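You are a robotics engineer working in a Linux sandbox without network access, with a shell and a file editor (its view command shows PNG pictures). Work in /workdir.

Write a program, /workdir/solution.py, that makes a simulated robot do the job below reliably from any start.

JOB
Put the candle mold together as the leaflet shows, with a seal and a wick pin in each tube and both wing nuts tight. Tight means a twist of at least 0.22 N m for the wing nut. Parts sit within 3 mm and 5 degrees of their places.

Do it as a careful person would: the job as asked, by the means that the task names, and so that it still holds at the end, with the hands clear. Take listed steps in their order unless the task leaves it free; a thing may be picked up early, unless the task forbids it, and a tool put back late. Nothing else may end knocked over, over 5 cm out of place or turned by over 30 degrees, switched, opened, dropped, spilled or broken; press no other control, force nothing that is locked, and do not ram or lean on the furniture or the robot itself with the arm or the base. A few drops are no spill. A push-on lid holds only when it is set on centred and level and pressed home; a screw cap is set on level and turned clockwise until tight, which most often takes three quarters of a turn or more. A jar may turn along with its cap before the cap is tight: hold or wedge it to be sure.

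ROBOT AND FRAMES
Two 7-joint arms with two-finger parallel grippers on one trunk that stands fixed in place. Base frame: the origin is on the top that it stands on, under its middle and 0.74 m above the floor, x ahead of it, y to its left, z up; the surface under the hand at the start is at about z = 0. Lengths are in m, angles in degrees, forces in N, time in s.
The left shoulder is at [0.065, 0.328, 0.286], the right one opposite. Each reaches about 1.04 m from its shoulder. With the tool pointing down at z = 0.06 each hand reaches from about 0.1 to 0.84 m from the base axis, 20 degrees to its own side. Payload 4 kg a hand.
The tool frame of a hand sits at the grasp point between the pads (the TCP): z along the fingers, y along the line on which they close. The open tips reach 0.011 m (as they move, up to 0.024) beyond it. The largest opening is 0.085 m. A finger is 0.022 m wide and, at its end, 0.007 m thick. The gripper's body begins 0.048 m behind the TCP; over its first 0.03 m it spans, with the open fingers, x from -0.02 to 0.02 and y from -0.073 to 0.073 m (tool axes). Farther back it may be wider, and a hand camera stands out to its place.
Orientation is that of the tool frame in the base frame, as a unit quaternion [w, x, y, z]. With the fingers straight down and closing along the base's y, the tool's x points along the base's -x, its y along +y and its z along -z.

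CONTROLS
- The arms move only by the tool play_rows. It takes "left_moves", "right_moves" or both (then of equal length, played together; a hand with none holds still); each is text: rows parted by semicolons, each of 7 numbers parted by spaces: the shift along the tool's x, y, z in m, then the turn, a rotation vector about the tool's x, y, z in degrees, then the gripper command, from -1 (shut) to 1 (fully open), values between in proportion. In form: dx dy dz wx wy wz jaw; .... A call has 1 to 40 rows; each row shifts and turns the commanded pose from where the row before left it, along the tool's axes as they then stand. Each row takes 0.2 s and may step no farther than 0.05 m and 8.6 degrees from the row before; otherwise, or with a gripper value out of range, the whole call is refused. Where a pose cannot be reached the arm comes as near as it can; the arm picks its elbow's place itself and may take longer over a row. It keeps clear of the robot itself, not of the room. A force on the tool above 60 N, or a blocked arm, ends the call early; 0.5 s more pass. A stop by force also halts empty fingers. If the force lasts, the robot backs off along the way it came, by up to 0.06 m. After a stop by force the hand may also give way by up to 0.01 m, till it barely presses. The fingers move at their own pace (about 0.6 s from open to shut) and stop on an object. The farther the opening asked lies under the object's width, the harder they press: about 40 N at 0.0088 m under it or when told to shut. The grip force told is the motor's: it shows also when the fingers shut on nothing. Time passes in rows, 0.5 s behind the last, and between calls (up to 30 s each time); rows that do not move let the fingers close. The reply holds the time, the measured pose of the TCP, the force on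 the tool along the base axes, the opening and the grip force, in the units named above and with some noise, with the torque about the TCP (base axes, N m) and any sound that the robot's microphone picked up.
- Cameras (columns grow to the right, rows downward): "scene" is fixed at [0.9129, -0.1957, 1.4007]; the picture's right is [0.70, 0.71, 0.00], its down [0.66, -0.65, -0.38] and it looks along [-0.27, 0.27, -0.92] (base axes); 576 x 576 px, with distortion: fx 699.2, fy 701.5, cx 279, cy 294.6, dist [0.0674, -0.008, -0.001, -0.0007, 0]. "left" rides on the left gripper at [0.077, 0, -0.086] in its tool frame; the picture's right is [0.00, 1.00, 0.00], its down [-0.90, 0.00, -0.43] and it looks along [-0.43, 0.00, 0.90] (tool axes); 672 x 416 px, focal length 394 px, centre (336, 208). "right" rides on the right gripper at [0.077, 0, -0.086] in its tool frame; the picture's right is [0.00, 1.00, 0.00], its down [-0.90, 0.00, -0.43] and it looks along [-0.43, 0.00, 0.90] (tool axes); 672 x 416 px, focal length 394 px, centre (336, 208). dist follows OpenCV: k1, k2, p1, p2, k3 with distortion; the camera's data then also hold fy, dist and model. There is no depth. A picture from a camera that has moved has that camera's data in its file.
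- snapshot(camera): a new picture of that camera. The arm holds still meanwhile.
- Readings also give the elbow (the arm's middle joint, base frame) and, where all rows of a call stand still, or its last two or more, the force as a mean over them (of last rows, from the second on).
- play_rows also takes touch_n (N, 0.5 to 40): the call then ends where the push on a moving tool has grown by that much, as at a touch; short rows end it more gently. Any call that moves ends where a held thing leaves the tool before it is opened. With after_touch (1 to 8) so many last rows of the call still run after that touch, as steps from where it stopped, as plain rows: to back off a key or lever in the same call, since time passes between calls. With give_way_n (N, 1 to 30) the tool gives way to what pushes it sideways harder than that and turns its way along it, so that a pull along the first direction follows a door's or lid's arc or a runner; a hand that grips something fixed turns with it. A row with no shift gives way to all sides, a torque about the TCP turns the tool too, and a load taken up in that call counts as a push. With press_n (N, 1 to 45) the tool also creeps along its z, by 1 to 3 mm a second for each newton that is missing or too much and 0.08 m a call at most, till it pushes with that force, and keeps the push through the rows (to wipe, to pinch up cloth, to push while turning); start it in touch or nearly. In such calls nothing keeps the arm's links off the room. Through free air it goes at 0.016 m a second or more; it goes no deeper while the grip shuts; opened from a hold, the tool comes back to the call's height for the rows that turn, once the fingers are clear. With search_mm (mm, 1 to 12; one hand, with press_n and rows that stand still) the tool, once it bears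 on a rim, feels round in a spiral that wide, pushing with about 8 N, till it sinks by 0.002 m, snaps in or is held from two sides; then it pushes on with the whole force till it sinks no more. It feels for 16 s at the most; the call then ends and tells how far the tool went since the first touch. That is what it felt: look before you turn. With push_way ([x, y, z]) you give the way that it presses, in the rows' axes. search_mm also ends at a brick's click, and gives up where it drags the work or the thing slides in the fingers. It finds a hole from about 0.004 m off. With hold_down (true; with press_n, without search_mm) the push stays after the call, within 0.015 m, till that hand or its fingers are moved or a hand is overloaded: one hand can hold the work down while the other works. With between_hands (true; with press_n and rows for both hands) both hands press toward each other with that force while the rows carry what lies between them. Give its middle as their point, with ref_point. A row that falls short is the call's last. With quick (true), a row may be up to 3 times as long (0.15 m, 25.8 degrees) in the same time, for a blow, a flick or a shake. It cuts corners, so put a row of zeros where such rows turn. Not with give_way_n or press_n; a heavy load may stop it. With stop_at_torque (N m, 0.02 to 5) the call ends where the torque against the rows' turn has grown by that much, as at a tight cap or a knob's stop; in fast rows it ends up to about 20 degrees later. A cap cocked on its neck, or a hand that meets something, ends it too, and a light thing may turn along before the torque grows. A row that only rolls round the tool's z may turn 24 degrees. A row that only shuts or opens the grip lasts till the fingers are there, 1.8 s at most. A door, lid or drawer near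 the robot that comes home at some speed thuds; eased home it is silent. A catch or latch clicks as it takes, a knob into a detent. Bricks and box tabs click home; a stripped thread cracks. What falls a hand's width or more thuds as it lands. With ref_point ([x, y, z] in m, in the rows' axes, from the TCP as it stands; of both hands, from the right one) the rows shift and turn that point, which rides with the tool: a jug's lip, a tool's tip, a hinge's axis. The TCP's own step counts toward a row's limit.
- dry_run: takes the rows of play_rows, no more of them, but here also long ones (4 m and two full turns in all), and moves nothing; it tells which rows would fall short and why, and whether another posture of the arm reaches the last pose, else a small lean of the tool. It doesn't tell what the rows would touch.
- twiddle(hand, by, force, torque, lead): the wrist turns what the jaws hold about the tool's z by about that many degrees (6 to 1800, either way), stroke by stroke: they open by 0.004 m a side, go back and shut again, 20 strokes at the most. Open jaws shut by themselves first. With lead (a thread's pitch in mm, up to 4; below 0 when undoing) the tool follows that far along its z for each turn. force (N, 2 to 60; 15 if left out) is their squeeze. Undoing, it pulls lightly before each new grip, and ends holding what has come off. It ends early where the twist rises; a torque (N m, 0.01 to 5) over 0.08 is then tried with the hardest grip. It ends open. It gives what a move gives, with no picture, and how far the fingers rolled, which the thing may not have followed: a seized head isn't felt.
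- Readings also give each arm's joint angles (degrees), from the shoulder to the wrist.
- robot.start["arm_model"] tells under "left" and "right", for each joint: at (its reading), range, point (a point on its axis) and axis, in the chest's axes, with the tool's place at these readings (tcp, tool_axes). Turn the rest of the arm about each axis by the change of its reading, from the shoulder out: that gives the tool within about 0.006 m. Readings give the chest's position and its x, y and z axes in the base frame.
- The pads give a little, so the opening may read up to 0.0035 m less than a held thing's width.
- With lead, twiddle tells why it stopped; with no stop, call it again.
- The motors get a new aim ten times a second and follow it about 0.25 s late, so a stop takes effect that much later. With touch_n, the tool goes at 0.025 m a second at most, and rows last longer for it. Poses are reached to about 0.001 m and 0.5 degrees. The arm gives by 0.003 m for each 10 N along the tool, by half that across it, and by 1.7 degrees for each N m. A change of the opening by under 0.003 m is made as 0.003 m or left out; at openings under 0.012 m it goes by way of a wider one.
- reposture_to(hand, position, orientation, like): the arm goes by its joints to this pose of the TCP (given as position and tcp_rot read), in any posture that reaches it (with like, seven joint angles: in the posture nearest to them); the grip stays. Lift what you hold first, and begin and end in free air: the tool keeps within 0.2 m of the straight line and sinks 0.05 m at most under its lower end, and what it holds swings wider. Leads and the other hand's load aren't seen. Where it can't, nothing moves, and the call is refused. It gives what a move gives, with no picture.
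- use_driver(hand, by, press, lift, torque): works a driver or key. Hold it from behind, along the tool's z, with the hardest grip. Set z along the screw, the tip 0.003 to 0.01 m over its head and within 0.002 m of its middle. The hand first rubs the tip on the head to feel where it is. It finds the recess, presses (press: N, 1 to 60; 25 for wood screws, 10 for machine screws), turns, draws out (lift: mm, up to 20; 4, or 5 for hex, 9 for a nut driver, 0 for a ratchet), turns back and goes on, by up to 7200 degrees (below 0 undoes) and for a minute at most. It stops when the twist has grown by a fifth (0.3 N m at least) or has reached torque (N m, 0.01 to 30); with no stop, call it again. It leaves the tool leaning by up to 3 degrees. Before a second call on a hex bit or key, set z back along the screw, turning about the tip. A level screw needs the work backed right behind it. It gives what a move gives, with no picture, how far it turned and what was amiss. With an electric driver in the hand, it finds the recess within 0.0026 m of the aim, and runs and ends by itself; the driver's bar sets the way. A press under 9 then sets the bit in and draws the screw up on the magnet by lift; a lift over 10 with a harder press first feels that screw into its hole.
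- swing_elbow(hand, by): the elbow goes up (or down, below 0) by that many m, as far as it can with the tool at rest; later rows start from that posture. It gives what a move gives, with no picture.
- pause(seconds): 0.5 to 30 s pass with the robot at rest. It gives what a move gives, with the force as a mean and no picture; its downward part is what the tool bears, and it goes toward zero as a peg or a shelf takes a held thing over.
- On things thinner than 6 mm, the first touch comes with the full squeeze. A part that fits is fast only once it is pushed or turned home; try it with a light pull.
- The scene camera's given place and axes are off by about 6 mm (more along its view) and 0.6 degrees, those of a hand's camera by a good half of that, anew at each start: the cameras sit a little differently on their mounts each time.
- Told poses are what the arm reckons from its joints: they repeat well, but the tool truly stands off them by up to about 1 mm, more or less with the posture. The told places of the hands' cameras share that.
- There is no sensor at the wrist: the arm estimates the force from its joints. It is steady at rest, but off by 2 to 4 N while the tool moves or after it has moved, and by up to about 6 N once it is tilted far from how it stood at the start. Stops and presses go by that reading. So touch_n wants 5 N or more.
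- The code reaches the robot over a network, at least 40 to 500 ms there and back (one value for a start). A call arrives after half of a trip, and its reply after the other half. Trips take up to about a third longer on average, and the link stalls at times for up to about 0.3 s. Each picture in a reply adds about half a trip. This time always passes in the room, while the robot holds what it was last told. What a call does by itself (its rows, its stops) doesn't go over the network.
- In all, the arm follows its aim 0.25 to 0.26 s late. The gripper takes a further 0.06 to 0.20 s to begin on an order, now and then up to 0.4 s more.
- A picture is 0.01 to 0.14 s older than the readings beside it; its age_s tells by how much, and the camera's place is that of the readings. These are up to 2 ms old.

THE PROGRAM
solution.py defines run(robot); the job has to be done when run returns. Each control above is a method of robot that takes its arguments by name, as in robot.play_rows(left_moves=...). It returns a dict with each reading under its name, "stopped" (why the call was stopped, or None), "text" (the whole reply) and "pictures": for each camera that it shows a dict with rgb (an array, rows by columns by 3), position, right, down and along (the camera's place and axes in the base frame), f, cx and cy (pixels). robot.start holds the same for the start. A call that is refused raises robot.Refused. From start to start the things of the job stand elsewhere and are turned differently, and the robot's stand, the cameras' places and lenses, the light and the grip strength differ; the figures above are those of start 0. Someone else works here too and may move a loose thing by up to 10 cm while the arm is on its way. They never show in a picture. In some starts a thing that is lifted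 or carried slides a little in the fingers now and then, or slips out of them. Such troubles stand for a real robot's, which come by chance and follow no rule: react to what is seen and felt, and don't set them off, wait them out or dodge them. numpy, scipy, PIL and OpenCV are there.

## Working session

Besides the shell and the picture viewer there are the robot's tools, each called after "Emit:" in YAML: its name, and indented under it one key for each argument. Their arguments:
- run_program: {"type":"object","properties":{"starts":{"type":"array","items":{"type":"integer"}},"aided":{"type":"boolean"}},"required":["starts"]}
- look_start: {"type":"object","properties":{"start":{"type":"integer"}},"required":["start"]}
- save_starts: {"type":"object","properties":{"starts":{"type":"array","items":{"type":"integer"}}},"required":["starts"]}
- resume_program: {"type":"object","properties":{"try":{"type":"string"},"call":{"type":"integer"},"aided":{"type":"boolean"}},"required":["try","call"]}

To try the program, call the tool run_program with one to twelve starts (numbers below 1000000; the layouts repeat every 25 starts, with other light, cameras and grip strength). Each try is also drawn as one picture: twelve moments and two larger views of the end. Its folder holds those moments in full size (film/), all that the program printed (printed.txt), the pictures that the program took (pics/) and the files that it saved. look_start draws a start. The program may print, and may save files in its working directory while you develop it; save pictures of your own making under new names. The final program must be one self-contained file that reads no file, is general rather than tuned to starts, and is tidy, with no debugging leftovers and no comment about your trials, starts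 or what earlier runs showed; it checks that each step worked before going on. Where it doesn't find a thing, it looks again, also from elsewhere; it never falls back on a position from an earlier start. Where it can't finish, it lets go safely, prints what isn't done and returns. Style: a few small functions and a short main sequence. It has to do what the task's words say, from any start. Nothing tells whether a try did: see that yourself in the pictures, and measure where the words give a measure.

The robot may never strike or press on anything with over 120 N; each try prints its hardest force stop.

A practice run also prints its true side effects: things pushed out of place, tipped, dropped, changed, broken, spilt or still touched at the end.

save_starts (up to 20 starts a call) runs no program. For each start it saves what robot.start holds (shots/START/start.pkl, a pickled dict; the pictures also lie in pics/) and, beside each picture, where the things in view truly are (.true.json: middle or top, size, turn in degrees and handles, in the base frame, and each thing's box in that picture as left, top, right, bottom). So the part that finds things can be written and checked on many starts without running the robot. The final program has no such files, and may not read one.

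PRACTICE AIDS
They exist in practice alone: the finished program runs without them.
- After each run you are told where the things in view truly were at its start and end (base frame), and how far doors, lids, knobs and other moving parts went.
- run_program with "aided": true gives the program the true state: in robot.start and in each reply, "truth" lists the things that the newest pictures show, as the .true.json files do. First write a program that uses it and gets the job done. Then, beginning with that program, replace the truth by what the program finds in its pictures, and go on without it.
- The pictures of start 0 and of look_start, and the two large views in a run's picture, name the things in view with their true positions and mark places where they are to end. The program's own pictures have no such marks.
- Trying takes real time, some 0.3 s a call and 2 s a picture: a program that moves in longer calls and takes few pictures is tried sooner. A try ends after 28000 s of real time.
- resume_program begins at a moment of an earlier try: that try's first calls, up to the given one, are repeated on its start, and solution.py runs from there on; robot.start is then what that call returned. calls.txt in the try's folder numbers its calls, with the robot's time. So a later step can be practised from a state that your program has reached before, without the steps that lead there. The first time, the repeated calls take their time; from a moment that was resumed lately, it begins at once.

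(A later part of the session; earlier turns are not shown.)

```bash
cd /workdir && cat src/g_plan.py src/h_steps.py
```

```text
# ---------------------------------------------------------------- choosing how to take a part

@dataclass(eq=False)
class Hold:
    """The finger tips cross an axis at a height and close on a width, to a squeeze (all in mm)."""
    height: float
    width: float
    squeeze: float = 0.0
    spins: tuple = (90,)
    lean: float = 165
    lifts: tuple = (0, 2.2)
    axis: np.ndarray = field(default_factory=pose)
    rough: bool = False

    def grip(self, spin, lean, slide, lift=0.0):
        """A pose of the tool in the part's frame; slide moves the pads' leading corner toward the axis."""
        tool = self.axis @ tool_pose(Z * (self.height + lift) * MM, spin, lean)
        return tool @ pose([np.sign(lean) * slide * MM, 0, -tip_reach(self.width * MM)])

    def grips(self):
        """Lists (cost, grip), the plainest first."""
        choices = product(self.spins, np.arange(-self.lean, self.lean + 1, 7.5), (9, 4.5, 0, -4.5), self.lifts)
        return sorted(((abs(lean) / 15 + abs(slide - min(abs(lean) / 5, 9)) / 9 + lift / 1.5, self.grip(spin, lean, slide, lift))
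                       for spin, lean, slide, lift in choices if lean or not slide), key=lambda item: item[0])

    def has(self, opening):
        """Whether this opening of the shut fingers tells that they hold the part."""
        return max(self.width - (13 if self.rough else 4.5), 2) < opening / MM < self.width + (16 if self.rough else 3)


HOLDS = {SEAL: Hold(7, 34.6, 31), PIN: Hold(120.5, 12.8), TUBE: Hold(75, 40), PAN: Hold(2, 54, spins=(0,), lean=30),
         WASHER: Hold(-1.5, 24, lean=45), NUT: Hold(12.2, 2.8, spins=(0,), lean=0)}
FINGER_TIPS = Hold(17.5, 0, lean=30)
SET_DOWN_TILTS = {SEAL: (0, 15, 100), PIN: (88,), TUBE: (0, 90), PAN: (0,), WASHER: (0,), NUT: (0, 10, 20, 98)}


def across_wings(frame):
    """The hold on a nut's wing tips, with the fingers closing level where it lies rolled over."""
    level = heading(frame[2, :3]) % 180 if abs(frame[2, 2]) < 0.8 else 90
    return Hold(12, 36, spins=(float(np.clip(level, 70, 110)),))


def end_to_end(frame):
    """A rough hold along a lying nut's axis, good enough to shift it."""
    level = pose([*carry(frame, NUT.middle)[:2], lowest(NUT, frame)]) @ turn(Z, heading(frame[:3, 2]))
    return Hold(0.8, 22, spins=(75, 90, 105, 255, 270, 285), lean=45, lifts=(0, 2.5, 5, 8, 10),
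                axis=inverse(frame) @ level, rough=True)


@dataclass
class Stance:
    """A part's pose, the opening with which the fingers come or go there, and how easy that is."""
    ease: float
    frame: np.ndarray
    gap: float


@dataclass
class Plan:
    ease: float
    arm: Arm
    part: Part
    hold: Hold
    grip: np.ndarray
    start: Stance
    end: Stance


def alike(shape, frame):
    """The poses in which the shape looks just as it does in this one."""
    frames = [frame @ turn(Z, spin) for spin in range(0, 360, 180 if shape in (PAN, NUT) else 15)]
    return frames + [frame @ pose(2 * shape.middle) @ turn(X, 180) for frame in frames if shape in (TUBE, WASHER)]


def stances(arm, frames, hold, grip, ground, play=-0.4 * MM):
    """Yields a stance for each of the frames at which the hand has room, when raised by play."""
    for frame in frames:
        tool = shifted(frame @ grip, Z * play)
        if tool[2, 2] > -0.48 or not arm.reaches(tool):
            continue
        for extra, cost in ((16, 0), (8, 1.5)):
            gap = (hold.width + extra) * MM
            room = ground.clearance(np.vstack([carry(tool, hand_cloud(hold.width * MM, gap)), arm.links(tool)]))
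            if room and arm.reaches(shifted(tool, Z * max(CEILING + HEADROOM - frame[2, 3], 0.03))):
                awkward = angle_between(tool[:3, 2], -Z) / 60 + abs(arm.polar(tool)[5]) / 200
                yield Stance(np.log2(min(room / MM, 14)) - cost - awkward, frame, gap)
                break


def easiest(options):
    return max(filter(None, options), key=lambda option: option.ease, default=None)


def best_plan(bench, part, hold, ends=None, arms=None):
    """The easiest way to take a part and to let it go at one of ends(arm, grip, ground); None if there is none."""
    ground, best = bench.ground(without=part), None
    for (cost, grip), (rank, arm) in product(hold.grips(), enumerate(arms or bench.arms)):
        cost, bar = cost + 2 * rank, best.ease if best else -np.inf
        start = 7 - cost > bar and easiest(stances(arm, alike(part.shape, part.frame), hold, grip, ground))
        if start and start.ease + 3.5 - cost > bar:
            end = easiest(ends(arm, grip, ground)) if ends else start
            if end and start.ease + end.ease - cost > bar:
                best = Plan(start.ease + end.ease - cost, arm, part, hold, grip, start, end)
    return best


def plan_seating(bench, part, place):
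    """A plan that takes the part straight to its place."""
    hold = HOLDS[part.shape]
    frames = [frame for frame in alike(part.shape, bench.base @ pose(place)) if frame[2, 2] > 0]
    return best_plan(bench, part, hold, lambda arm, grip, ground: stances(arm, frames, hold, grip, ground, 2.5 * MM))


def free_spots(bench, part):
    """Roomy spots on the board, the nearest to the mold first."""
    ground, spots = bench.ground(without=part), carry(bench.base, patch((-350, 350), (-135, 75), 0, 29, 8))
    around = np.vstack([lathe((r, z), steps=16) for r, z in ((0, 1), (13, 1), (26, 1), (40, 35), (50, 35))])
    rooms = [ground.clearance(spot + around) for spot in spots]
    order = sorted(range(len(spots)), key=lambda k: apart(spots[k], bench.base[:3, 3]) - 10 * rooms[k])
    return [spots[k] for k in order if rooms[k] and apart(spots[k], part.middle) > 0.03][:40]


def can_raise(bench, shape, frame, ground):
    """Whether a part that lies so can be taken aslant, as it must be to stand it up."""
    hold = across_wings(frame) if shape is NUT else HOLDS[shape]
    return any(stance.ease > 1.5 for arm, lean in product(bench.arms, (-60, 60))
               for stance in stances(arm, alike(shape, frame), hold, hold.grip(90, lean, -4.5), ground))


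def plan_setting_down(bench, part, hold, tilts):
    """A plan that sets the part down on a free spot, with one of these tilts."""
    shape, spots = part.shape, free_spots(bench, part)

    def ends(arm, grip, ground):
        for tilt in {sign * tilt for tilt in tilts for sign in (1, -1)}:
            rest = resting(shape, tilt)
            if (rest @ grip)[2, 2] > -0.48 or carry(rest @ grip, hand_cloud(hold.width * MM))[:, 2].min() < -2.4 * MM:
                continue
            for rank, spot in enumerate(spots):
                frames = [pose(spot) @ turn(Z, degrees) @ rest for degrees in range(0, 360, 30)]
                frames = [frame for frame in frames if ground.clearance(carry(frame, part_cloud(shape)) + MM * Z) > 0.01]
                stance = easiest(stance for stance in stances(arm, frames, hold, grip, ground, 2.5 * MM)
                                 if abs(tilt) < 45 or can_raise(bench, shape, stance.frame, ground))
                if stance:
                    yield Stance(stance.ease - abs(tilt) / 15 - rank / 40, stance.frame, stance.gap)
                    if stance.ease > 1.5:
                        break

    return best_plan(bench, part, hold, ends)


def plan_preparing(bench, part):
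    """A plan that stands the part up or, failing that, lays it where it is easier to take."""
    hold, tilts = across_wings(part.frame) if part.shape is NUT else HOLDS[part.shape], SET_DOWN_TILTS[part.shape]
    plan = plan_setting_down(bench, part, hold, [tilt for tilt in tilts if tilt < 45])
    plan = plan or plan_setting_down(bench, part, hold, [tilt for tilt in tilts if tilt > 45])
    if plan is None and part.shape is NUT:
        return plan_setting_down(bench, part, end_to_end(part.frame), [angle_between(part.frame[:3, 2], Z)])
    return plan


# ---------------------------------------------------------------- handling a part

@dataclass(frozen=True)
class Way:
    """How a part goes in (mm over its place): where to look, where it meets its guide, where it counts as in."""
    look: float
    guide: float
    home: float


WAYS = {SEAL: Way(28, 5, 3.8), PIN: Way(32, 17.5, 4), TUBE: Way(36, 14.5, 4), PAN: Way(39, 16, 4),
        WASHER: Way(34, 12.5, 7), NUT: Way(28, 8.5, 11)}
PROBES = MM * np.array([(0, 0, 0), (0, 0, 0), (2, 0, 0), (-2, 0, 0), (0, 2, 0), (0, -2, 0), (4, 0, 0), (-4, 0, 0)])


def grasp(bench, plan):
    """Comes down to the part, looks once more from close by and shuts the fingers on it."""
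    arm, part = plan.arm, plan.part
    bench.use(arm)
    part.frame, arm.gap = plan.start.frame, plan.start.gap
    arm.travel(shifted(part.frame @ plan.grip, 0.035 * Z), bench.ground())
    arm.lower(shifted(part.frame @ plan.grip, 0.035 * Z))
    if not part.placed or part.shape is PIN:
        bench.inspect(part, [arm.look()], tilt=3)
    tool = part.frame @ plan.grip
    arm.move(shifted(tool, 0.03 * Z))
    arm.lower(tool)
    arm.jaws(plan.hold.squeeze * MM)
    if not plan.hold.has(arm.opening):
        raise Trouble(f"the fingers did not get hold of the {part.shape.name}")
    arm.load, arm.grip = part, inverse(arm.pose) @ part.frame


def check_load(arm):
    """Measures how the part sits in the fingers; returns the picture, with the part hidden."""
    view, shape = arm.look(), arm.load.shape
    guess = arm.pose @ arm.grip
    frame, share = first_good([locate([view], shape, guess, (1.5, 0.7, 1.5), (0.3, 0.3, 0.3), 6, arm.pose),
                               locate([view], shape, guess, (4, 0.7, 5), (0.3, 6, 0.3), 16, arm.pose)])
    if share < 0.35:
        raise Trouble(f"the {shape.name} is not in the fingers as it was")
    arm.grip = inverse(arm.pose) @ frame
    view.hide(shape.solids + shape.trim, frame)
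    return view


def bring(bench, arm, frame):
    """Lifts the part and carries it to a safe height over this pose."""
    arm.lift(0.04)
    arm.travel(frame @ inverse(arm.grip), bench.ground())


def let_go(bench, arm, gap):
    """Opens the fingers and draws them up, clear of the part."""
    part = arm.load
    part.frame, arm.load = arm.pose @ arm.grip, None
    arm.jaws(gap)
    arm.lift(0.04)


def set_down(bench, arm, frame, gap):
    """Sets the held part down in about this pose."""
    tool = frame @ inverse(arm.grip)
    arm.lower(shifted(tool, 0.012 * Z))
    arm.feel(shifted(tool, -0.5 * MM * Z), force=6, pace=0.002)
    let_go(bench, arm, gap)


def offset_of_mold(bench, view, shape, goal):
    """How far the place for a part lies from where it was thought, by a landmark in the picture."""
    if shape is PAN:
        return np.zeros(3)
    if shape is PIN:
        mark, frame = SEAL, pose(goal[:3, 3])
    elif shape in (WASHER, NUT):
        mark, frame = STUD, pose([*goal[:2, 3], bench.base[2, 3] + 0.116])
    else:
        mark, frame = BASE, bench.base
    found, share = locate([view], mark, frame, (1.5, 1.5, 0), 0, 5)
    return (found - frame)[:3, 3] * (share > 0.4)


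def insert(bench, arm, goal):
    """Lowers the held part into its place; where it catches, it looks again and tries a little aside."""
    shape, way = arm.load.shape, WAYS[arm.load.shape]
    for probe in PROBES:
        arm.lower(shifted(goal @ inverse(arm.grip), way.look * MM * Z))
        offset = offset_of_mold(bench, check_load(arm), shape, goal)
        tool = shifted(goal @ inverse(arm.grip), offset + arm.pose[:3, :3] @ probe)
        arm.settle(shifted(tool, max(way.look - 14, way.guide + 5) * MM * Z))
        if arm.feel(shifted(tool, -2 * MM * Z), force=6, pace=0.0015) < (way.home + 2) * MM:
            return
        arm.move(shifted(tool, way.look * MM * Z), pace=0.01)
    raise Trouble(f"the {shape.name} does not go into its place")


def sits(part, goal):
    return apart(part.frame[:3, 3], goal[:3, 3]) < 3 * MM and abs(part.frame[2, 3] - goal[2, 3]) < WAYS[part.shape].home * MM


def check_place(bench, arm, part, goal):
    """Makes sure by a picture that the part stands in its place."""
    views = [arm.look()]
    for _ in range(2):
        if part.shape is PIN:
            part.frame, share = standing_pin(views, goal, [goal[:3, 3]])
        else:
            part.frame, share = locate(views, part.shape, goal, (2, 2, 1), 0.5, 6)
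        if share > 0.45 and sits(part, goal):
            part.placed = True
            return
        views = bench.tour(arm, carry(goal, Z * part.shape.height), 2, 0.24)
    raise Trouble(f"the {part.shape.name} is not in its place")


def press_home(bench, arm, seal, goal):
    """Pushes a seal into its cup with the shut finger tips."""
    seal.frame = pose(goal[:3, 3], goal[:3, :3])
    plan = best_plan(bench, seal, FINGER_TIPS, None, [arm])
    tool = plan.start.frame @ plan.grip
    arm.gap = 0.0
    if np.linalg.norm(rotation_between(arm.pose, tool)) > 1:
        arm.travel(tool, bench.ground())
    arm.lower(shifted(tool, 0.02 * Z))
    arm.move(shifted(tool, 0.008 * Z))
    for force in (25, 40):
        height = arm.feel(shifted(tool, -0.02 * Z), force=force, pace=0.0015) - 0.02
        arm.move(shifted(tool, 0.008 * Z))
        if height < 1.2 * MM:
            arm.gap = 0.05
            arm.lift(0.04)
            return
    raise Trouble("the seal does not go home")


# ---------------------------------------------------------------- the wing nuts

PITCH = 1.25 * MM
TIGHT = 0.4


def rolls(degrees, step, sink=0.0):
    count = int(np.ceil(abs(degrees) / step))
    return [np.array([0, 0, sink, 0, 0, degrees]) / count] * count


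def start_thread(arm):
    """Turns the nut onto its stud under a light push, and tries by a light pull whether the thread took."""
    start = arm.pose
    arm.play(rolls(270, 15) + [STILL], press_n=4)
    turned_on = pose([*start[:2, 3], arm.pose[2, 3]], arm.pose[:3, :3])
    rise = arm.feel(shifted(turned_on, 0.012 * Z), force=7, pace=0.001) + 0.012
    if not arm.stopped or rise > 4 * MM:
        raise Trouble("the wing nut did not take the thread")
    arm.move(turned_on)


def tighten(arm):
    """Screws the held nut down, half a turn at a time, until it twice resists with a firm twist."""
    centre = arm.pose[:2, 3]
    for _ in range(24):
        if arm.polar(arm.pose)[5] < -45:
            arm.jaws(0.043)
            arm.play(rolls(-180, 23) + [STILL])
            arm.move(pose([*centre, arm.pose[2, 3]], (aligning(arm.pose[:3, 2], -Z) @ arm.pose)[:3, :3]))
            arm.jaws(0.0)
        if not HOLDS[NUT].has(arm.opening):
            raise Trouble("the fingers lost the wing nut")
        stroke = min(arm.polar(arm.pose)[5] + 115, 180)
        arm.play(rolls(stroke, 8, PITCH * stroke / 360) + [STILL], stop_at_torque=TIGHT)
        if arm.stopped:
            arm.play(rolls(30, 3) + [STILL], stop_at_torque=TIGHT)
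            if arm.stopped and "torque" in arm.stopped:
                return
    raise Trouble("the wing nut does not get tight")


# ---------------------------------------------------------------- the job

def choose(bench, parts, place):
    plan = easiest(plan_seating(bench, part, place) for part in parts)
    if plan:
        return plan, True
    plan = easiest(plan_preparing(bench, part) for part in parts)
    if plan:
        return plan, False
    raise Trouble("no loose part of this kind is in sight and within reach")


def seat(bench, plan):
    """Takes the held part to its place and makes it fast there."""
    arm, part, goal = plan.arm, plan.part, plan.end.frame
    if part.shape is PIN:
        goal = pose(min(bench.sockets(), key=lambda socket: apart(socket, goal[:3, 3])), goal[:3, :3])
    if part.shape is NUT:
        goal = turned(goal, Z, 140 - arm.polar(goal @ plan.grip)[5], goal[:3, 3])
    bring(bench, arm, goal)
    check_load(arm)
    insert(bench, arm, goal)
    if part.shape is NUT:
        start_thread(arm)
        tighten(arm)
        goal = pose(goal[:3, 3], (arm.pose @ inverse(plan.grip))[:3, :3])
    let_go(bench, arm, plan.end.gap)
    if part.shape is SEAL:
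        press_home(bench, arm, part, goal)
    check_place(bench, arm, part, goal)


def back_off(bench, plan):
    """Frees the hands after trouble: what is still held goes back where it came from."""
    for arm in bench.arms:
        if arm.load and plan.hold.has(arm.opening):
            with suppress(Trouble):
                arm.lift(0.04)
                arm.travel(plan.start.frame @ inverse(arm.grip), bench.ground())
                set_down(bench, arm, plan.start.frame, plan.start.gap)
        arm.load = None
        arm.jaws(max(arm.gap, min(arm.opening + 0.01, OPEN)))
        arm.lift(0.03)


def install(bench, shape, place):
    """Brings one part of this shape to a place in the mold, looking anew whenever something goes wrong."""
    for _ in range(8):
        plan = None
        try:
            plan, _ = choose(bench, bench.having(shape, placed=False), place)
            part = plan.part
            bench.inspect(part, bench.tour(plan.arm, carry(part.frame, shape.solids[0].mean(axis=0)), 2, 0.24))
            plan, direct = choose(bench, [part], place)
            grasp(bench, plan)
            if direct:
                return seat(bench, plan)
            bring(bench, plan.arm, plan.end.frame)
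            if not plan.hold.rough:
                check_load(plan.arm)
            set_down(bench, plan.arm, plan.end.frame, plan.end.gap)
            part.frame = at_rest(shape, part.frame, bench.floor(shape))
        except (Trouble, bench.robot.Refused) as trouble:
            print(f"{shape.name}: {trouble}; looking again")
            back_off(bench, plan)
            bench.survey()
    raise Trouble(f"a {shape.name} could not be put in place")


def run(robot):
    bench = Bench(robot)
    try:
        for arm in bench.arms:
            arm.unwind()
        bench.get_bearings()
        for shape, places in PLACES.items():
            for place in places:
                install(bench, shape, place)
        print("The mold is together and both wing nuts are tight.")
    except (Trouble, robot.Refused) as trouble:
        missing = [f"{len(places) - len(bench.having(shape, placed=True))} x {shape.name}" for shape, places in PLACES.items()
                   if len(bench.having(shape, placed=True)) < len(places)]
        print(f"Stopped: {trouble}. Not in place: {', '.join(missing)}.")
    if bench.base is not None:
        bench.use(None)
```

```bash
cd /workdir && cat dev/mk.sh dev/h.py dev/w.py dev/dv.py
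```

```text
#!/bin/bash
# mk.sh [run call]: dev build, optionally resuming from a saved state
cd /workdir
cat src/*.py dev/h.py dev/w.py > solution.py
if [ -n "$1" ]; then echo "STATE=($2,'$(base64 -w0 runs/$1/state_$2.pkl)')" >> solution.py; fi
python -m pyflakes solution.py 2>/dev/null | head; python -c "import ast;ast.parse(open('solution.py').read())"


# ================= dev harness
import pickle as _pickle, time as _time, traceback as _tb
np.set_printoptions(precision=4,suppress=True,linewidth=200)
_LOG=open('dev.txt','w'); _print=print
def log(*a): _print(*a,file=_LOG,flush=True)
def desc(F): return 'p %s tilt %.1f>%.0f yaw %.1f'%(np.round(F[:3,3]*1000,1),angle_between(F[:3,2],Z),heading(F[:3,2]),heading(F[:3,0]))
def _strip(r):
    r=dict(r); r['pictures']={k:{a:b for a,b in p.items() if a!='rgb'} for k,p in r.get('pictures',{}).items()}; return r
class Spy:
    def __init__(s,robot,n=0):
        s._r=robot; s.start=robot.start; s.Refused=robot.Refused; s.n=n; s.f=open('log.pkl','wb'); s.last=robot.start; s.truth=robot.start.get('truth')
        _pickle.dump((n,'start',{},_strip(robot.start)),s.f)
    def __getattr__(s,name):
        def call(**k):
            s.n+=1
            try: r=getattr(s._r,name)(**k)
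            except s.Refused as e:
                _pickle.dump((s.n,name,k,str(e)),s.f); log('   REFUSED',s.n,name,e); raise
            _pickle.dump((s.n,name,k,_strip(r)),s.f); s.f.flush()
            if 'time_s' in r and 'left_position' in r: s.last=r
            if r.get('truth'): s.truth=r['truth']
            if r.get('stopped'): log('   #%d %s stopped: %s'%(s.n,name,r['stopped']))
            return r
        return call


# ================= dev instrumentation
_NAMES={SEAL:'rubber seal',PIN:'wick pin',TUBE:'mold tube',PAN:'pouring pan',WASHER:'fiber washer',NUT:'wing nut'}
_G={}
def _t(): r=_G['robot']; return '#%d %.0fs'%(r.n,r.last['time_s'])
def _true(shape,frame):
    tr=_G['robot'].truth
    tr=[u for u in (tr['things'] if isinstance(tr,dict) else tr or []) if u['name']==_NAMES.get(shape)]
    if not tr: return ''
    c=carry(frame,shape.middle); u=min(tr,key=lambda u:np.linalg.norm(c-u['centre']))
    return 'err %s tilt %.1f/%s'%(np.round((c-u['centre'])*1000,1),angle_between(frame[:3,2],Z),u['tilt'])
def _wrap(owner,name,after,before=None):
    old=owner[name] if isinstance(owner,dict) else getattr(owner,name)
    def new(*a,**k):
        m=before(*a,**k) if before else None
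        try: r=old(*a,**k)
        except Trouble as e:
            log(_t(),' '+name,'TROUBLE',e); raise
        txt=after(r,m,*a,**k)
        if txt is not None: log(_t(),' '+name,txt)
        return r
    owner.__setitem__(name,new) if isinstance(owner,dict) else setattr(owner,name,new)
def _plan(r,m,*a):
    p,direct=r; T=p.start.frame@p.grip; U=p.end.frame@p.grip
    return '%s %s %s e%.1f (%.1f/%.0f %.1f/%.0f) a%.0f lean %.0f>%.0f roll %.0f>%.0f at %s'%(p.part.shape.name,'direct' if direct else 'DOWN%d%s'%(angle_between(p.end.frame[:3,2],Z),'R'*p.hold.rough),p.arm.side[0],p.ease,p.start.ease,p.start.gap/MM-p.hold.width,p.end.ease,p.end.gap/MM-p.hold.width,angle_between(p.grip[:3,2],-Z),angle_between(T[:3,2],-Z),angle_between(U[:3,2],-Z),p.arm.polar(T)[5],p.arm.polar(U)[5],np.round(p.part.middle,3))
def _state(bench,*a):
    _G['bench']=bench; n=_G['robot'].n
    st=dict(base=bench.base,leaflet=bench.leaflet,parts=[(p.shape.name,p.frame,p.placed) for p in bench.parts],arms=[{k:v for k,v in a.__dict__.items() if k not in('robot','load')} for a in bench.arms])
    _pickle.dump(st,open('state_%d.pkl'%n,'wb')); log(_t(),'=====',*[getattr(x,'name',x) for x in a])
def _rel(a,b): return 'd %s r %s'%(np.round((b-a)[:3,3]*1000,1),np.round(rotation_between(a,b),1))
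def _instrument():
    g=globals()
    old=first_good
    def fg(fits): _G['fits']=[round(float(s),2) for _,s in fits]; return old(fits)
    g['first_good']=fg
    oldl=locate
    def lo(*a,**k): r=oldl(*a,**k); _G['share']=r[1]; return r
    g['locate']=lo
    _wrap(g,'install',lambda *a:None,_state)
    _wrap(g,'choose',_plan)
    _wrap(Bench,'inspect',lambda r,m,b,p,v,**k:'n%d %s %.2f moved %s %s'%(len(v),_G.get('fits'),_G['share'],_rel(m,p.frame),_true(p.shape,p.frame)),lambda b,p,*a,**k:p.frame.copy())
    _wrap(Bench,'recognise',lambda r,m,b,v:'%d views: '%len(v)+' '.join('%s %d'%(s.name,len(b.having(s,False))) for s in KIT))
    _wrap(Bench,'calibrate',lambda r,m,b,a,v,d:'%s n%d base %s corr %s'%(a.side,len(v),desc(b.base),_rel(np.eye(4),a.correction)))
    _wrap(g,'grasp',lambda r,m,b,p:'width %.1f tool err %s'%(p.arm.opening*1000,_rel(p.part.frame@p.grip,p.arm.pose)))
    _wrap(g,'check_load',lambda r,m,a:'%s w %.1f grip %s %s'%(_G['fits'],a.opening*1000,'d %s r %s'%(np.round((a.grip-m)[:3,3]*1000,1),np.round(rotation_between(inverse(m),inverse(a.grip)),1)),_true(a.load.shape,a.pose@a.grip)),lambda a:a.grip.copy())
    _wrap(g,'offset_of_mold',lambda r,m,*a:'%s %.2f'%(np.round(r*1000,1),_G['share']))
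    _wrap(Arm,'feel',lambda r,m,a,goal,**k:None if not k and not a.stopped and abs(r)<.0015 else '%s above %.1f xy %s F %s %s'%(k,r*1000,np.round((a.pose-goal)[:2,3]*1000,1),a.force,'touch' if a.stopped else ''))
    _wrap(Arm,'travel',lambda r,m,a,goal,gr:None if apart(a.pose[:3,3],goal[:3,3])<.004 and np.linalg.norm(rotation_between(a.pose,goal))<1.5 else 'SHORT %s %s'%(_rel(goal,a.pose),_G['robot'].last[a.side+'_joint angles']))
    _wrap(g,'check_place',lambda r,m,b,a,p,goal:'%.2f %s %s'%(_G['share'],_rel(pose(goal[:3,3],p.frame[:3,:3]),p.frame),_true(p.shape,p.frame)))
    _wrap(g,'start_thread',lambda r,m,a:desc(a.pose))
    _wrap(g,'tighten',lambda r,m,a:desc(a.pose)+' T %s'%_G['robot'].last[a.side+'_torque'])
    _wrap(g,'set_down',lambda *a:'')
    _wrap(g,'back_off',lambda *a:'')
    for name in ('insert','press_home','seat'): _wrap(g,name,lambda *a:None)
_run=run
STATE=None; LIMIT=3
def run(robot):
    robot=_G['robot']=Spy(robot,STATE[0] if STATE else 0); _instrument()
    if STATE:
        import base64
        st=_pickle.loads(base64.b64decode(STATE[1]))
        def init(b,robot):
            b.robot=robot; b.base=st['base']; b.leaflet=st['leaflet']; b.parts=[Part({s.name:s for s in KIT}[n],f,p) for n,f,p in st['parts']]; b.arms=[]
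            for d in st['arms']:
                a=Arm.__new__(Arm); a.__dict__.update(d); a.robot=robot; a.load=None; b.arms.append(a)
        Bench.__init__=init; Arm.unwind=lambda a:None; Bench.get_bearings=lambda b:None
        inst=install
        def skip(b,shape,place):
            if not any(apart(p.frame[:3,3],carry(b.base,place))<.01 for p in b.having(shape,True)): inst(b,shape,place)
        globals()['install']=skip
    bo=back_off
    def limited(*a):
        _G['troubles']=_G.get('troubles',0)+1
        if _G['troubles']>LIMIT: raise RuntimeError('too many troubles')
        bo(*a)
    globals()['back_off']=limited
    try: _run(robot)
    except Exception: log(_tb.format_exc()); print('CRASH',_tb.format_exc()[-400:])
    log(_t(),'END cpu %.0f'%_time.process_time())
    if 'bench' in _G: _state(_G['bench'],'end')
import sys,pickle,json,os,glob
sys.path.insert(0,'/workdir/dev')
def load_src(*names):
    g={'__name__':'sol'}
    import types; m=types.ModuleType('sol'); sys.modules['sol']=m
    for f in sorted(glob.glob('/workdir/src/*.py')):
        if not names or os.path.basename(f)[0] in names: exec(compile(open(f).read(),f,'exec'),m.__dict__)
    return m
sol=load_src(*os.environ.get('SRC','').split()); globals().update({k:v for k,v in sol.__dict__.items() if not k.startswith('__')})
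np.set_printoptions(precision=4,suppress=True,linewidth=160)
def toolpose(r,h):
    w,x,y,z=r[h+'_tcp_rot']; return pose(r[h+'_position'],Rotation.from_quat([x,y,z,w]).as_matrix())
def shots(run,corr=None):
    out=[]
    for t,h,r,p,tr in pickle.load(open(f'/workdir/runs/{run}/shots.pkl','rb')):
        v=View(p,correction=np.eye(4) if not corr else corr[h]); v.tag=t; v.h=h; v.r=r; v.truth=tr; v.tool=toolpose(r,h)
        v.hide(finger_solids(r[h+'_gripper_width']),v.tool); out.append(v)
    return out
def overlay(v,items,k=4,size=400,centre=None,mask=False):
    if centre is None: centre=v.pixels(carry(items[0][1],items[0][0].solids[0].mean(0)))
    if np.isscalar(size): size=(size,size)
    o=np.array(size)/2-np.array(centre)*k
    rgb=v.rgb.clip(0,255).astype(np.uint8).copy()
    if mask: rgb[v.hidden>0,2]=160
    im=cv2.warpAffine(rgb,np.float32([[k,0,o[0]],[0,k,o[1]]]),tuple(size),flags=cv2.INTER_CUBIC)
    for sh,F in items:
        P,n,outer=contour(v,sh,F)
        for u in v.pixels(carry(F,P))*k+o:
            cv2.circle(im,(int(u[0]*16),int(u[1]*16)),12 if k>1.5 else 6,(0,255,255),-1,cv2.LINE_AA,4)
    return im
def grid(ims,cols,f='/workdir/tmp/o.png'):
    h=max(i.shape[0] for i in ims); w=max(i.shape[1] for i in ims); rows=(len(ims)+cols-1)//cols
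    W=np.zeros((rows*h,cols*w,3),np.uint8)
    for k,i in enumerate(ims): W[k//cols*h:k//cols*h+i.shape[0],k%cols*w:k%cols*w+i.shape[1]]=i
    cv2.imwrite(f,W[...,::-1])
def label(im,t): cv2.putText(im,t,(3,14),0,.45,(255,255,0),1,cv2.LINE_AA); return im
def rect(v,F,a,b,ra,rb,k=10,g=2,lab=2):
    s=np.arange(ra[0],ra[1],1/k); t=np.arange(rb[0],rb[1],1/k)
    P=carry(F,MM*(s[None,:,None]*a+t[:,None,None]*b))
    im=cv2.remap(v.rgb.clip(0,255).astype(np.uint8),v.pixels(P).astype(np.float32),None,cv2.INTER_CUBIC); ov=im.copy()
    for q in range(-400,400,g):
        x=int(round((q-ra[0])*k)); y=int(round((q-rb[0])*k))
        cv2.line(ov,(x,0),(x,9999),(0,255,255),1); cv2.line(ov,(0,y),(9999,y),(0,255,255),1)
    im=cv2.addWeighted(im,.75,ov,.25,0)
    for q in range(-400,400,g*lab):
        x=int(round((q-ra[0])*k)); y=int(round((q-rb[0])*k))
        cv2.putText(im,str(q),(x+1,12),0,.4,(255,0,255),1); cv2.putText(im,str(q),(1,y-1),0,.4,(255,0,255),1)
    return im
def desc(F): return 'p %s tilt %.1f toward %.0f yaw %.1f'%(np.round(F[:3,3]*1000,1),angle_between(F[:3,2],Z),heading(F[:3,2]),heading(F[:3,0]))
def readlog(run):
    from PIL import Image
    d=glob.glob(f'/workdir/runs/{run}')[0]; out=[]
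    with open(d+'/log.pkl','rb') as f:
        while True:
            try: out.append(pickle.load(f))
            except Exception: break
    files=sorted(glob.glob(d+'/pics/*.png'),key=lambda f:int(os.path.basename(f).split('_')[0])); k=0
    first=[f for f in files if os.path.basename(f).startswith('000_')]; rest=[f for f in files if f not in first]
    for n,name,args,r in out:
        if not isinstance(r,dict): continue
        for cam,p in r['pictures'].items():
            if name=='start':
                f=d+f'/pics/000_{cam}.png'
                if not os.path.exists(f): continue
            else:
                while k<len(rest) and not rest[k].endswith(cam+'.png'): k+=1
                if k>=len(rest): continue
                f=rest[k]; k+=1
            p['rgb']=np.array(Image.open(f).convert('RGB')); p['file']=f
    return out
def alltruth(log):
    T=[]
    for n,name,args,r in log:
        tr=r.get('truth') if isinstance(r,dict) else None
        for t in (tr['things'] if isinstance(tr,dict) else tr or []):
            if not any(u['name']==t['name'] and np.linalg.norm(np.subtract(u['centre'],t['centre']))<.004 for u in T): T.append(t)
    return T
SURVEYS=['017_start%d'%s for s in (0,2,4,5,6,7,9,10,13,15,16,23)]
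def survey(run):
    import types
    log=readlog(run); S=types.SimpleNamespace(log=log,truth=alltruth(log),views={'left':[],'right':[],'scene':[]})
    st=log[0][3]; S.arms={h:sol.Arm(types.SimpleNamespace(start=st),h) for h in ('left','right')}
    for n,name,args,r in log:
        if isinstance(r,dict) and 'left_position' in r: last=r
        if name=='snapshot':
            h=args['camera']; p=r['pictures'][h]
            if h=='scene': v=View(p,white_balance(p))
            else:
                v=View(p,S.arms[h].tint); v.hide(finger_solids(last[h+'_gripper_width']),v.told@inverse(S.arms[h].mount))
            v.n=n; S.views[h].append(v)
    return S
def calibrate0(views,base,spread):
    def seen_by(view):
        return lambda n: view.frame@inverse(nudge(n[:6]))@inverse(view.frame)@base@nudge([*n[6:9],0,0,n[9]])
    n,share=adjust([(v,BASE,seen_by(v)) for v in views],[.004]*3+[.006]*3+spread,12)
    for v in views: v.frame=v.frame@nudge(n[:6])
    return nudge(n[:6]),base@nudge([*n[6:9],0,0,n[9]])
def prepared(run):
    S=survey(run); sv=S.views['scene']
    sc,B=sweep(sv,BOARD_MARKS,pose([.5,.0,.009]),(.4,.5),.008,np.arange(0,360,3))[0]
    sl,L=sweep(sv,LEAFLET_MARKS,pose([*B[:2,3],0])@turn(Z,heading(sv[0].eye-B[:3,3])+90),(.45,.45),.007,np.arange(-110,111,3))[0]
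    V=S.views['left'][:5]
    sc,B1=sweep(V,BOARD_MARKS,B,(.05,.05),.004,np.arange(-6,7))[0]
    C,S.B=calibrate0(V,B1,[.01,.01,.0005,.02]); S.L=S.B@inverse(B)@L; S.B0=B; S.B1=B1
    for v in S.views['left']: v.frame=v.told@C; v.hide(LEAFLET,S.L)
    S.V=S.views['left']
    C,S.B=calibrate0(S.V,S.B,[.01,.01,.0005,.02]); S.C=C
    def floor(P):
        q=carry(inverse(S.B),P); return np.where((abs(q[...,0])<.4)&(abs(q[...,1]+.03)<.14),S.B[2,3],S.B[2,3]-.009)
    S.floor=floor
    return S
NAMES={SEAL:'rubber seal',PIN:'wick pin',TUBE:'mold tube',PAN:'pouring pan',WASHER:'fiber washer',NUT:'wing nut'}
```

```bash
cd /workdir && ls runs; ls runs/019_start0 runs/009_start0; cut -c1-230 runs/009_start0/printed.txt | head -90
```

```text
004_start0
005_start0
006_start0
007_start0
008_start0
009_start0
010_start0
011_start0
012_start0
013_start0
014_start0
015_start0
016_start25
016_start31
017_start0
017_start10
017_start13
017_start15
017_start16
017_start2
017_start23
017_start4
017_start5
017_start6
017_start7
017_start9
018_start0
018_start13
019_start0
019_start13
runs/009_start0:
calls.txt
film.png
printed.txt
shots.pkl
solution.py

runs/019_start0:
calls.txt
dev.txt
film.png
log.pkl
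printed.txt
solution.py
state_112.pkl
state_140.pkl
state_168.pkl
state_190.pkl
state_212.pkl
state_444.pkl
state_55.pkl
state_84.pkl
go right 1.2 [0.3758, -0.0147, 0.3603] err [-0.1 -0.4  0.3] [-0.1  0.   0. ] F [2.1, -0.5, -0.7] T [0.12, 0.34, 0.12] w 0.0853 0.0 q [42.5, 18.4, -3.4, 74.4, 1.1, 87.1, 134.2] e [0.1611, -0.244, 0.6848] None
go left 2.0 [0.4108, 0.3549, 0.3799] err [-0.5 -0.4 -0.1] [ 0.1 -0.1  0. ] F [0.2, 2.3, -0.3] T [-0.33, 0.25, -0.04] w 0.0853 0.0 q [114.9, -37.2, 72.2, 89.3, 35.9, 101.1, 141.3] e [0.174, 0.552, 0.6249] None
repost right 10.4 [0.4205, -0.2494, 0.38] err [0.5 0.6 0. ] [ 0.   0.1 -0.2] F [-0.1, 0.0, 0.7] T [-0.19, 0.24, 0.07] w 0.0853 0.1 q [3.4, 7.9, -10.6, 84.7, 1.5, 87.5, -13.9] e [0.1172, -0.332, 0.703] None
repost left 17.2 [0.4997, 0.5496, 0.3803] err [-0.3 -0.4  0.3] [ 0.  -0.3  0.2] F [0.2, 0.5, 0.2] T [0.08, 0.02, 0.1] w 0.0853 0.1 q [-20.7, 24.9, 10.4, 61.3, -4.1, 94.1, 120.0] e [0.225, 0.398, 0.6671] None
go right 20.4 [0.4364, -0.0822, 0.1895] err [-0.6 -0.2 -0.5] [-0.3 -0.3  0.2] F [0.3, -0.3, 1.3] T [-0.17, 0.11, 0.1] w 0.052 0.0 q [27.0, 26.5, -8.7, 95.3, 4.3, 58.8, -75.2] e [0.229, -0.25, 0.6629] None
found seal p [436.7 -81.6   8.9] tilt 0.0 toward -26 yaw 0.0 0.9995838512073864
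go right 21.9 [0.4375, -0.082, 0.0702] err [ 0.8 -0.4 -0.1] [0.1 0.1 0.3] F [-0.5, -0.7, -0.4] T [-0.06, 0.13, 0.11] w 0.052 0.0 q [28.0, 37.2, -7.6, 103.7, 7.3, 39.4, -78.0] e [0.2859, -0.216, 0.6219] None
go right 23.2 [0.4366, -0.0816, 0.0403] err [-0.1  0.   0. ] [ 0.1  0.1 -0.2] F [0.7, -1.0, 1.3] T [-0.04, 0.22, 0.02] w 0.052 0.1 q [28.6, 40.5, -6.9, 104.8, 7.9, 35.1, -78.1] e [0.302, -0.2041, 0.6059] None
grip right 24.4 [0.4369, -0.0818, 0.0418] err [ 0.2 -0.2  1.5] [ 0.1  0.1 -0.2] F [0.7, -0.7, 3.6] T [-0.14, 0.27, 0.01] w 0.028 39.6 q [28.6, 40.3, -6.9, 104.9, 7.8, 35.1, -78.1] e [0.3011, -0.2049, 0.607] None
go right 25.9 [0.4374, -0.0816, 0.0811] err [ 0.5  0.2 -0.7] [0. 0. 0.] F [0.6, -0.4, 0.0] T [-0.04, 0.18, 0.05] w 0.028 39.6 q [28.2, 36.0, -7.5, 103.2, 6.8, 41.1, -77.2] e [0.2801, -0.2181, 0.6269] None
go right 27.3 [0.4359, -0.0814, 0.1905] err [-1.5  0.2  0.5] [ 0.  -0.  -0.1] F [0.2, -1.2, -0.6] T [0.19, 0.03, 0.08] w 0.028 40.1 q [27.5, 26.1, -8.5, 95.7, 4.4, 58.3, -75.2] e [0.2258, -0.25, 0.6638] None
held 0.5756433004991407 p [-0.3  0.1 32.9] tilt 179.8 toward -64 yaw -37.8 -> p [-0.4 -0.1 34.4] tilt 179.3 toward -168 yaw -37.8
go right 29.7 [0.4587, 0.1235, 0.1894] err [ 1.2  0.2 -0.6] [ 0.1 -0.2  0.1] F [0.8, -1.4, 0.8] T [0.19, 0.21, 0.05] w 0.028 39.6 q [40.4, 47.1, -18.4, 58.9, 13.5, 76.0, -49.6] e [0.2972, -0.1349, 0.574] None
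go right 31.0 [0.4575, 0.1231, 0.0999] err [-0.  -0.2 -0.1] [-0.2  0.1  0.2] F [-1.1, 0.5, 1.2] T [-0.1, -0.17, 0.13] w 0.028 39.7 q [40.9, 51.8, -16.6, 66.5, 14.8, 63.8, -51.2] e [0.313, -0.1181, 0.5469] None
base p [511.1 192.2   8.9] tilt 0.0 toward -67 yaw 52.3 0.8869778869778869
go right 32.1 [0.4589, 0.1231, 0.0803] err [ 0.6 -0.1  0.1] [-0.2  0.1 -0.3] F [0.2, -0.7, 0.4] T [-0.05, 0.04, 0.12] w 0.028 40.6 q [40.2, 53.5, -17.8, 67.3, 16.5, 61.7, -51.7] e [0.3211, -0.117, 0.538] None
go right 33.1 [0.458, 0.1231, 0.065] err [-0.3 -0.1 -0.2] [ 0.2 -0.2  0.2] F [-1.4, -1.2, -0.4] T [0.13, -0.1, 0.1] w 0.028 39.8 q [40.1, 54.5, -17.6, 68.3, 16.3, 59.6, -52.1] e [0.325, -0.1148, 0.5319] None
go right 34.9 [0.4586, 0.1239, 0.0581] err [ 0.3  0.7 10.9] [ 0.2 -0.1  0.1] F [-1.3, -0.1, -0.1] T [0.01, -0.06, 0.11] w 0.028 38.9 q [40.2, 55.0, -17.3, 68.4, 16.3, 58.8, -52.1] e [0.3259, -0.112, 0.529] stopped in row 4 (right 
time_s: 34.9
left_position: [0.4997, 0.5497, 0.3801]
left_tcp_rot: [0.002, -0.706, 0.708, 0.002]
left_wrist_force: [0.0, 0.4, 0.2]
left_torque: [0.11, -0.01, 0.09]
left_gripper_width: 0.0853
left_grasp_force: 0.1
left_joint angles: [-20.7, 24.9, 10.4, 61.3, -4.1, 94.0, 120.0]
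left_elbow: [0.225, 0.398, 0.6671]
right_position: [0.4586, 0.1239, 0.0581]
right_tcp_rot: [-0.002, 0.998, 0.06, -0.001]
right_wrist_force: [-1.3, -0.1, -0.1]
right_torque: [0.01, -0.06, 0.11]
right_gripper_width: 0.028
right_grasp_force: 38.9
right_joint angles: [40.2, 55.0, -17.3, 68.4, 16.3, 58.8, -52.1]
right_elbow: [0.3259, -0.112, 0.529]
right joints allow a turn about the tool's z of: [160.0, -250.0]
chest position: [0.0001, -0.0, 0.2858]
chest axes: [[1.0, 0.0, 0.0], [0.0, 1.0, 0.0], [0.0, 0.0, 1.0]]
stopped in row 4 (right hand): the force on the tool changed by as much as was asked; the commanded pose now lies on the row's line, as far along as the tool got
T p [458.3 123.2  55.2] tilt 180.0 toward -83 yaw 7.0
still right 36.1 [0.4582, 0.1234, 0.0581] err [-0.4 -0.5  0. ] [0.1 0.1 0.1] F [0.3, 1.1, 0.0] T [0.03, -0.07, 0.11] w 0.028 39.8 q [40.2, 54.9, -17.3, 68.8, 16.3, 58.5, -52.2] e [0.326, -0.113, 0.5291] None
press10 right 38.0 [0.4582, 0.1237, 0.058] err [-0.4 -0.2 -0.1] [-0.1  0.3 -0.3] F [-3.1, -2.1, 8.8] T [-0.06, -0.13, 0.09] w 0.028 39.5 q [40.4, 54.9, -17.2, 68.6, 16.5, 58.6, -52.0] e [0.3249, -0.1121, 0.529] None
time_s: 38.0
left_position: [0.4997, 0.5497, 0.3802]
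left_tcp_rot: [0.002, -0.706, 0.708, 0.002]
left_wrist_force: [0.1, 0.2, 0.3]
left_mean force: [0.16, 0.23, 0.12]
left_torque: [0.11, 0.0, 0.1]
left_gripper_width: 0.0853
left_grasp_force: 0.0
left_joint angles: [-20.7, 24.9, 10.4, 61.3, -4.1, 94.0, 120.0]
left_elbow: [0.225, 0.398, 0.6671]
right_position: [0.4582, 0.1237, 0.058]
right_tcp_rot: [-0.001, 0.998, 0.063, 0.002]
right_wrist_force: [-3.1, -2.1, 8.8]
right_mean force: [-2.82, -2.18, 8.82]
right_torque: [-0.06, -0.13, 0.09]
right_gripper_width: 0.028
right_grasp_force: 39.5
right_joint angles: [40.4, 54.9, -17.2, 68.6, 16.5, 58.6, -52.0]
right_elbow: [0.3249, -0.1121, 0.529]
right joints allow a turn about the tool's z of: [160.0, -250.0]
chest position: [0.0001, -0.0, 0.2858]
chest axes: [[1.0, 0.0, 0.0001], [0.0, 1.0, 0.0], [-0.0001, 0.0, 1.0]]
press20 right 39.8 [0.4582, 0.1237, 0.058] err [-0.4 -0.2 -0.1] [-0.   0.3 -0.5] F [-4.7, -4.7, 20.4] T [-0.35, 0.09, 0.1] w 0.028 39.5 q [40.5, 54.8, -17.1, 68.9, 16.6, 58.2, -52.1] e [0.3241, -0.1121, 0.5299] None
time_s: 39.8
left_position: [0.4996, 0.5497, 0.3803]
left_tcp_rot: [0.002, -0.706, 0.708, 0.002]
left_wrist_force: [0.2, 0.0, 0.1]
left_mean force: [0.18, 0.24, 0.1]
left_torque: [0.14, 0.03, 0.11]
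left_gripper_width: 0.0853
left_grasp_force: 0.1
left_joint angles: [-20.7, 24.9, 10.4, 61.3, -4.1, 94.0, 120.0]
left_elbow: [0.225, 0.398, 0.6671]
right_position: [0.4582, 0.1237, 0.058]
right_tcp_rot: [-0.002, 0.998, 0.064, 0.002]
right_wrist_force: [-4.7, -4.7, 20.4]
right_mean force: [-4.84, -4.68, 18.29]
right_torque: [-0.35, 0.09, 0.1]
right_gripper_width: 0.028
right_grasp_force: 39.5
right_joint angles: [40.5, 54.8, -17.1, 68.9, 16.6, 58.2, -52.1]
right_elbow: [0.3241, -0.1121, 0.5299]
right joints allow a turn about the tool's z of: [160.0, -250.0]
chest position: [0.0, -0.0, 0.2858]
chest axes: [[1.0, 0.0, 0.0003], [0.0, 1.0, 0.0001], [-0.0003, -0.0001, 1.0]]
press30 right 41.7 [0.4582, 0.1238, 0.0579] err [-0.4 -0.1 -0.2] [-0.   0.5 -0.5] F [-7.4, -7.8, 28.9] T [-0.2, 0.06, 0.17] w 0.0285 39.7 q [40.5, 54.8, -17.1, 69.0, 16.5, 58.1, -52.1] e [0.3241, -0.1121, 0.5299] None
time_s: 41.7
left_position: [0.4996, 0.5497, 0.3804]
```

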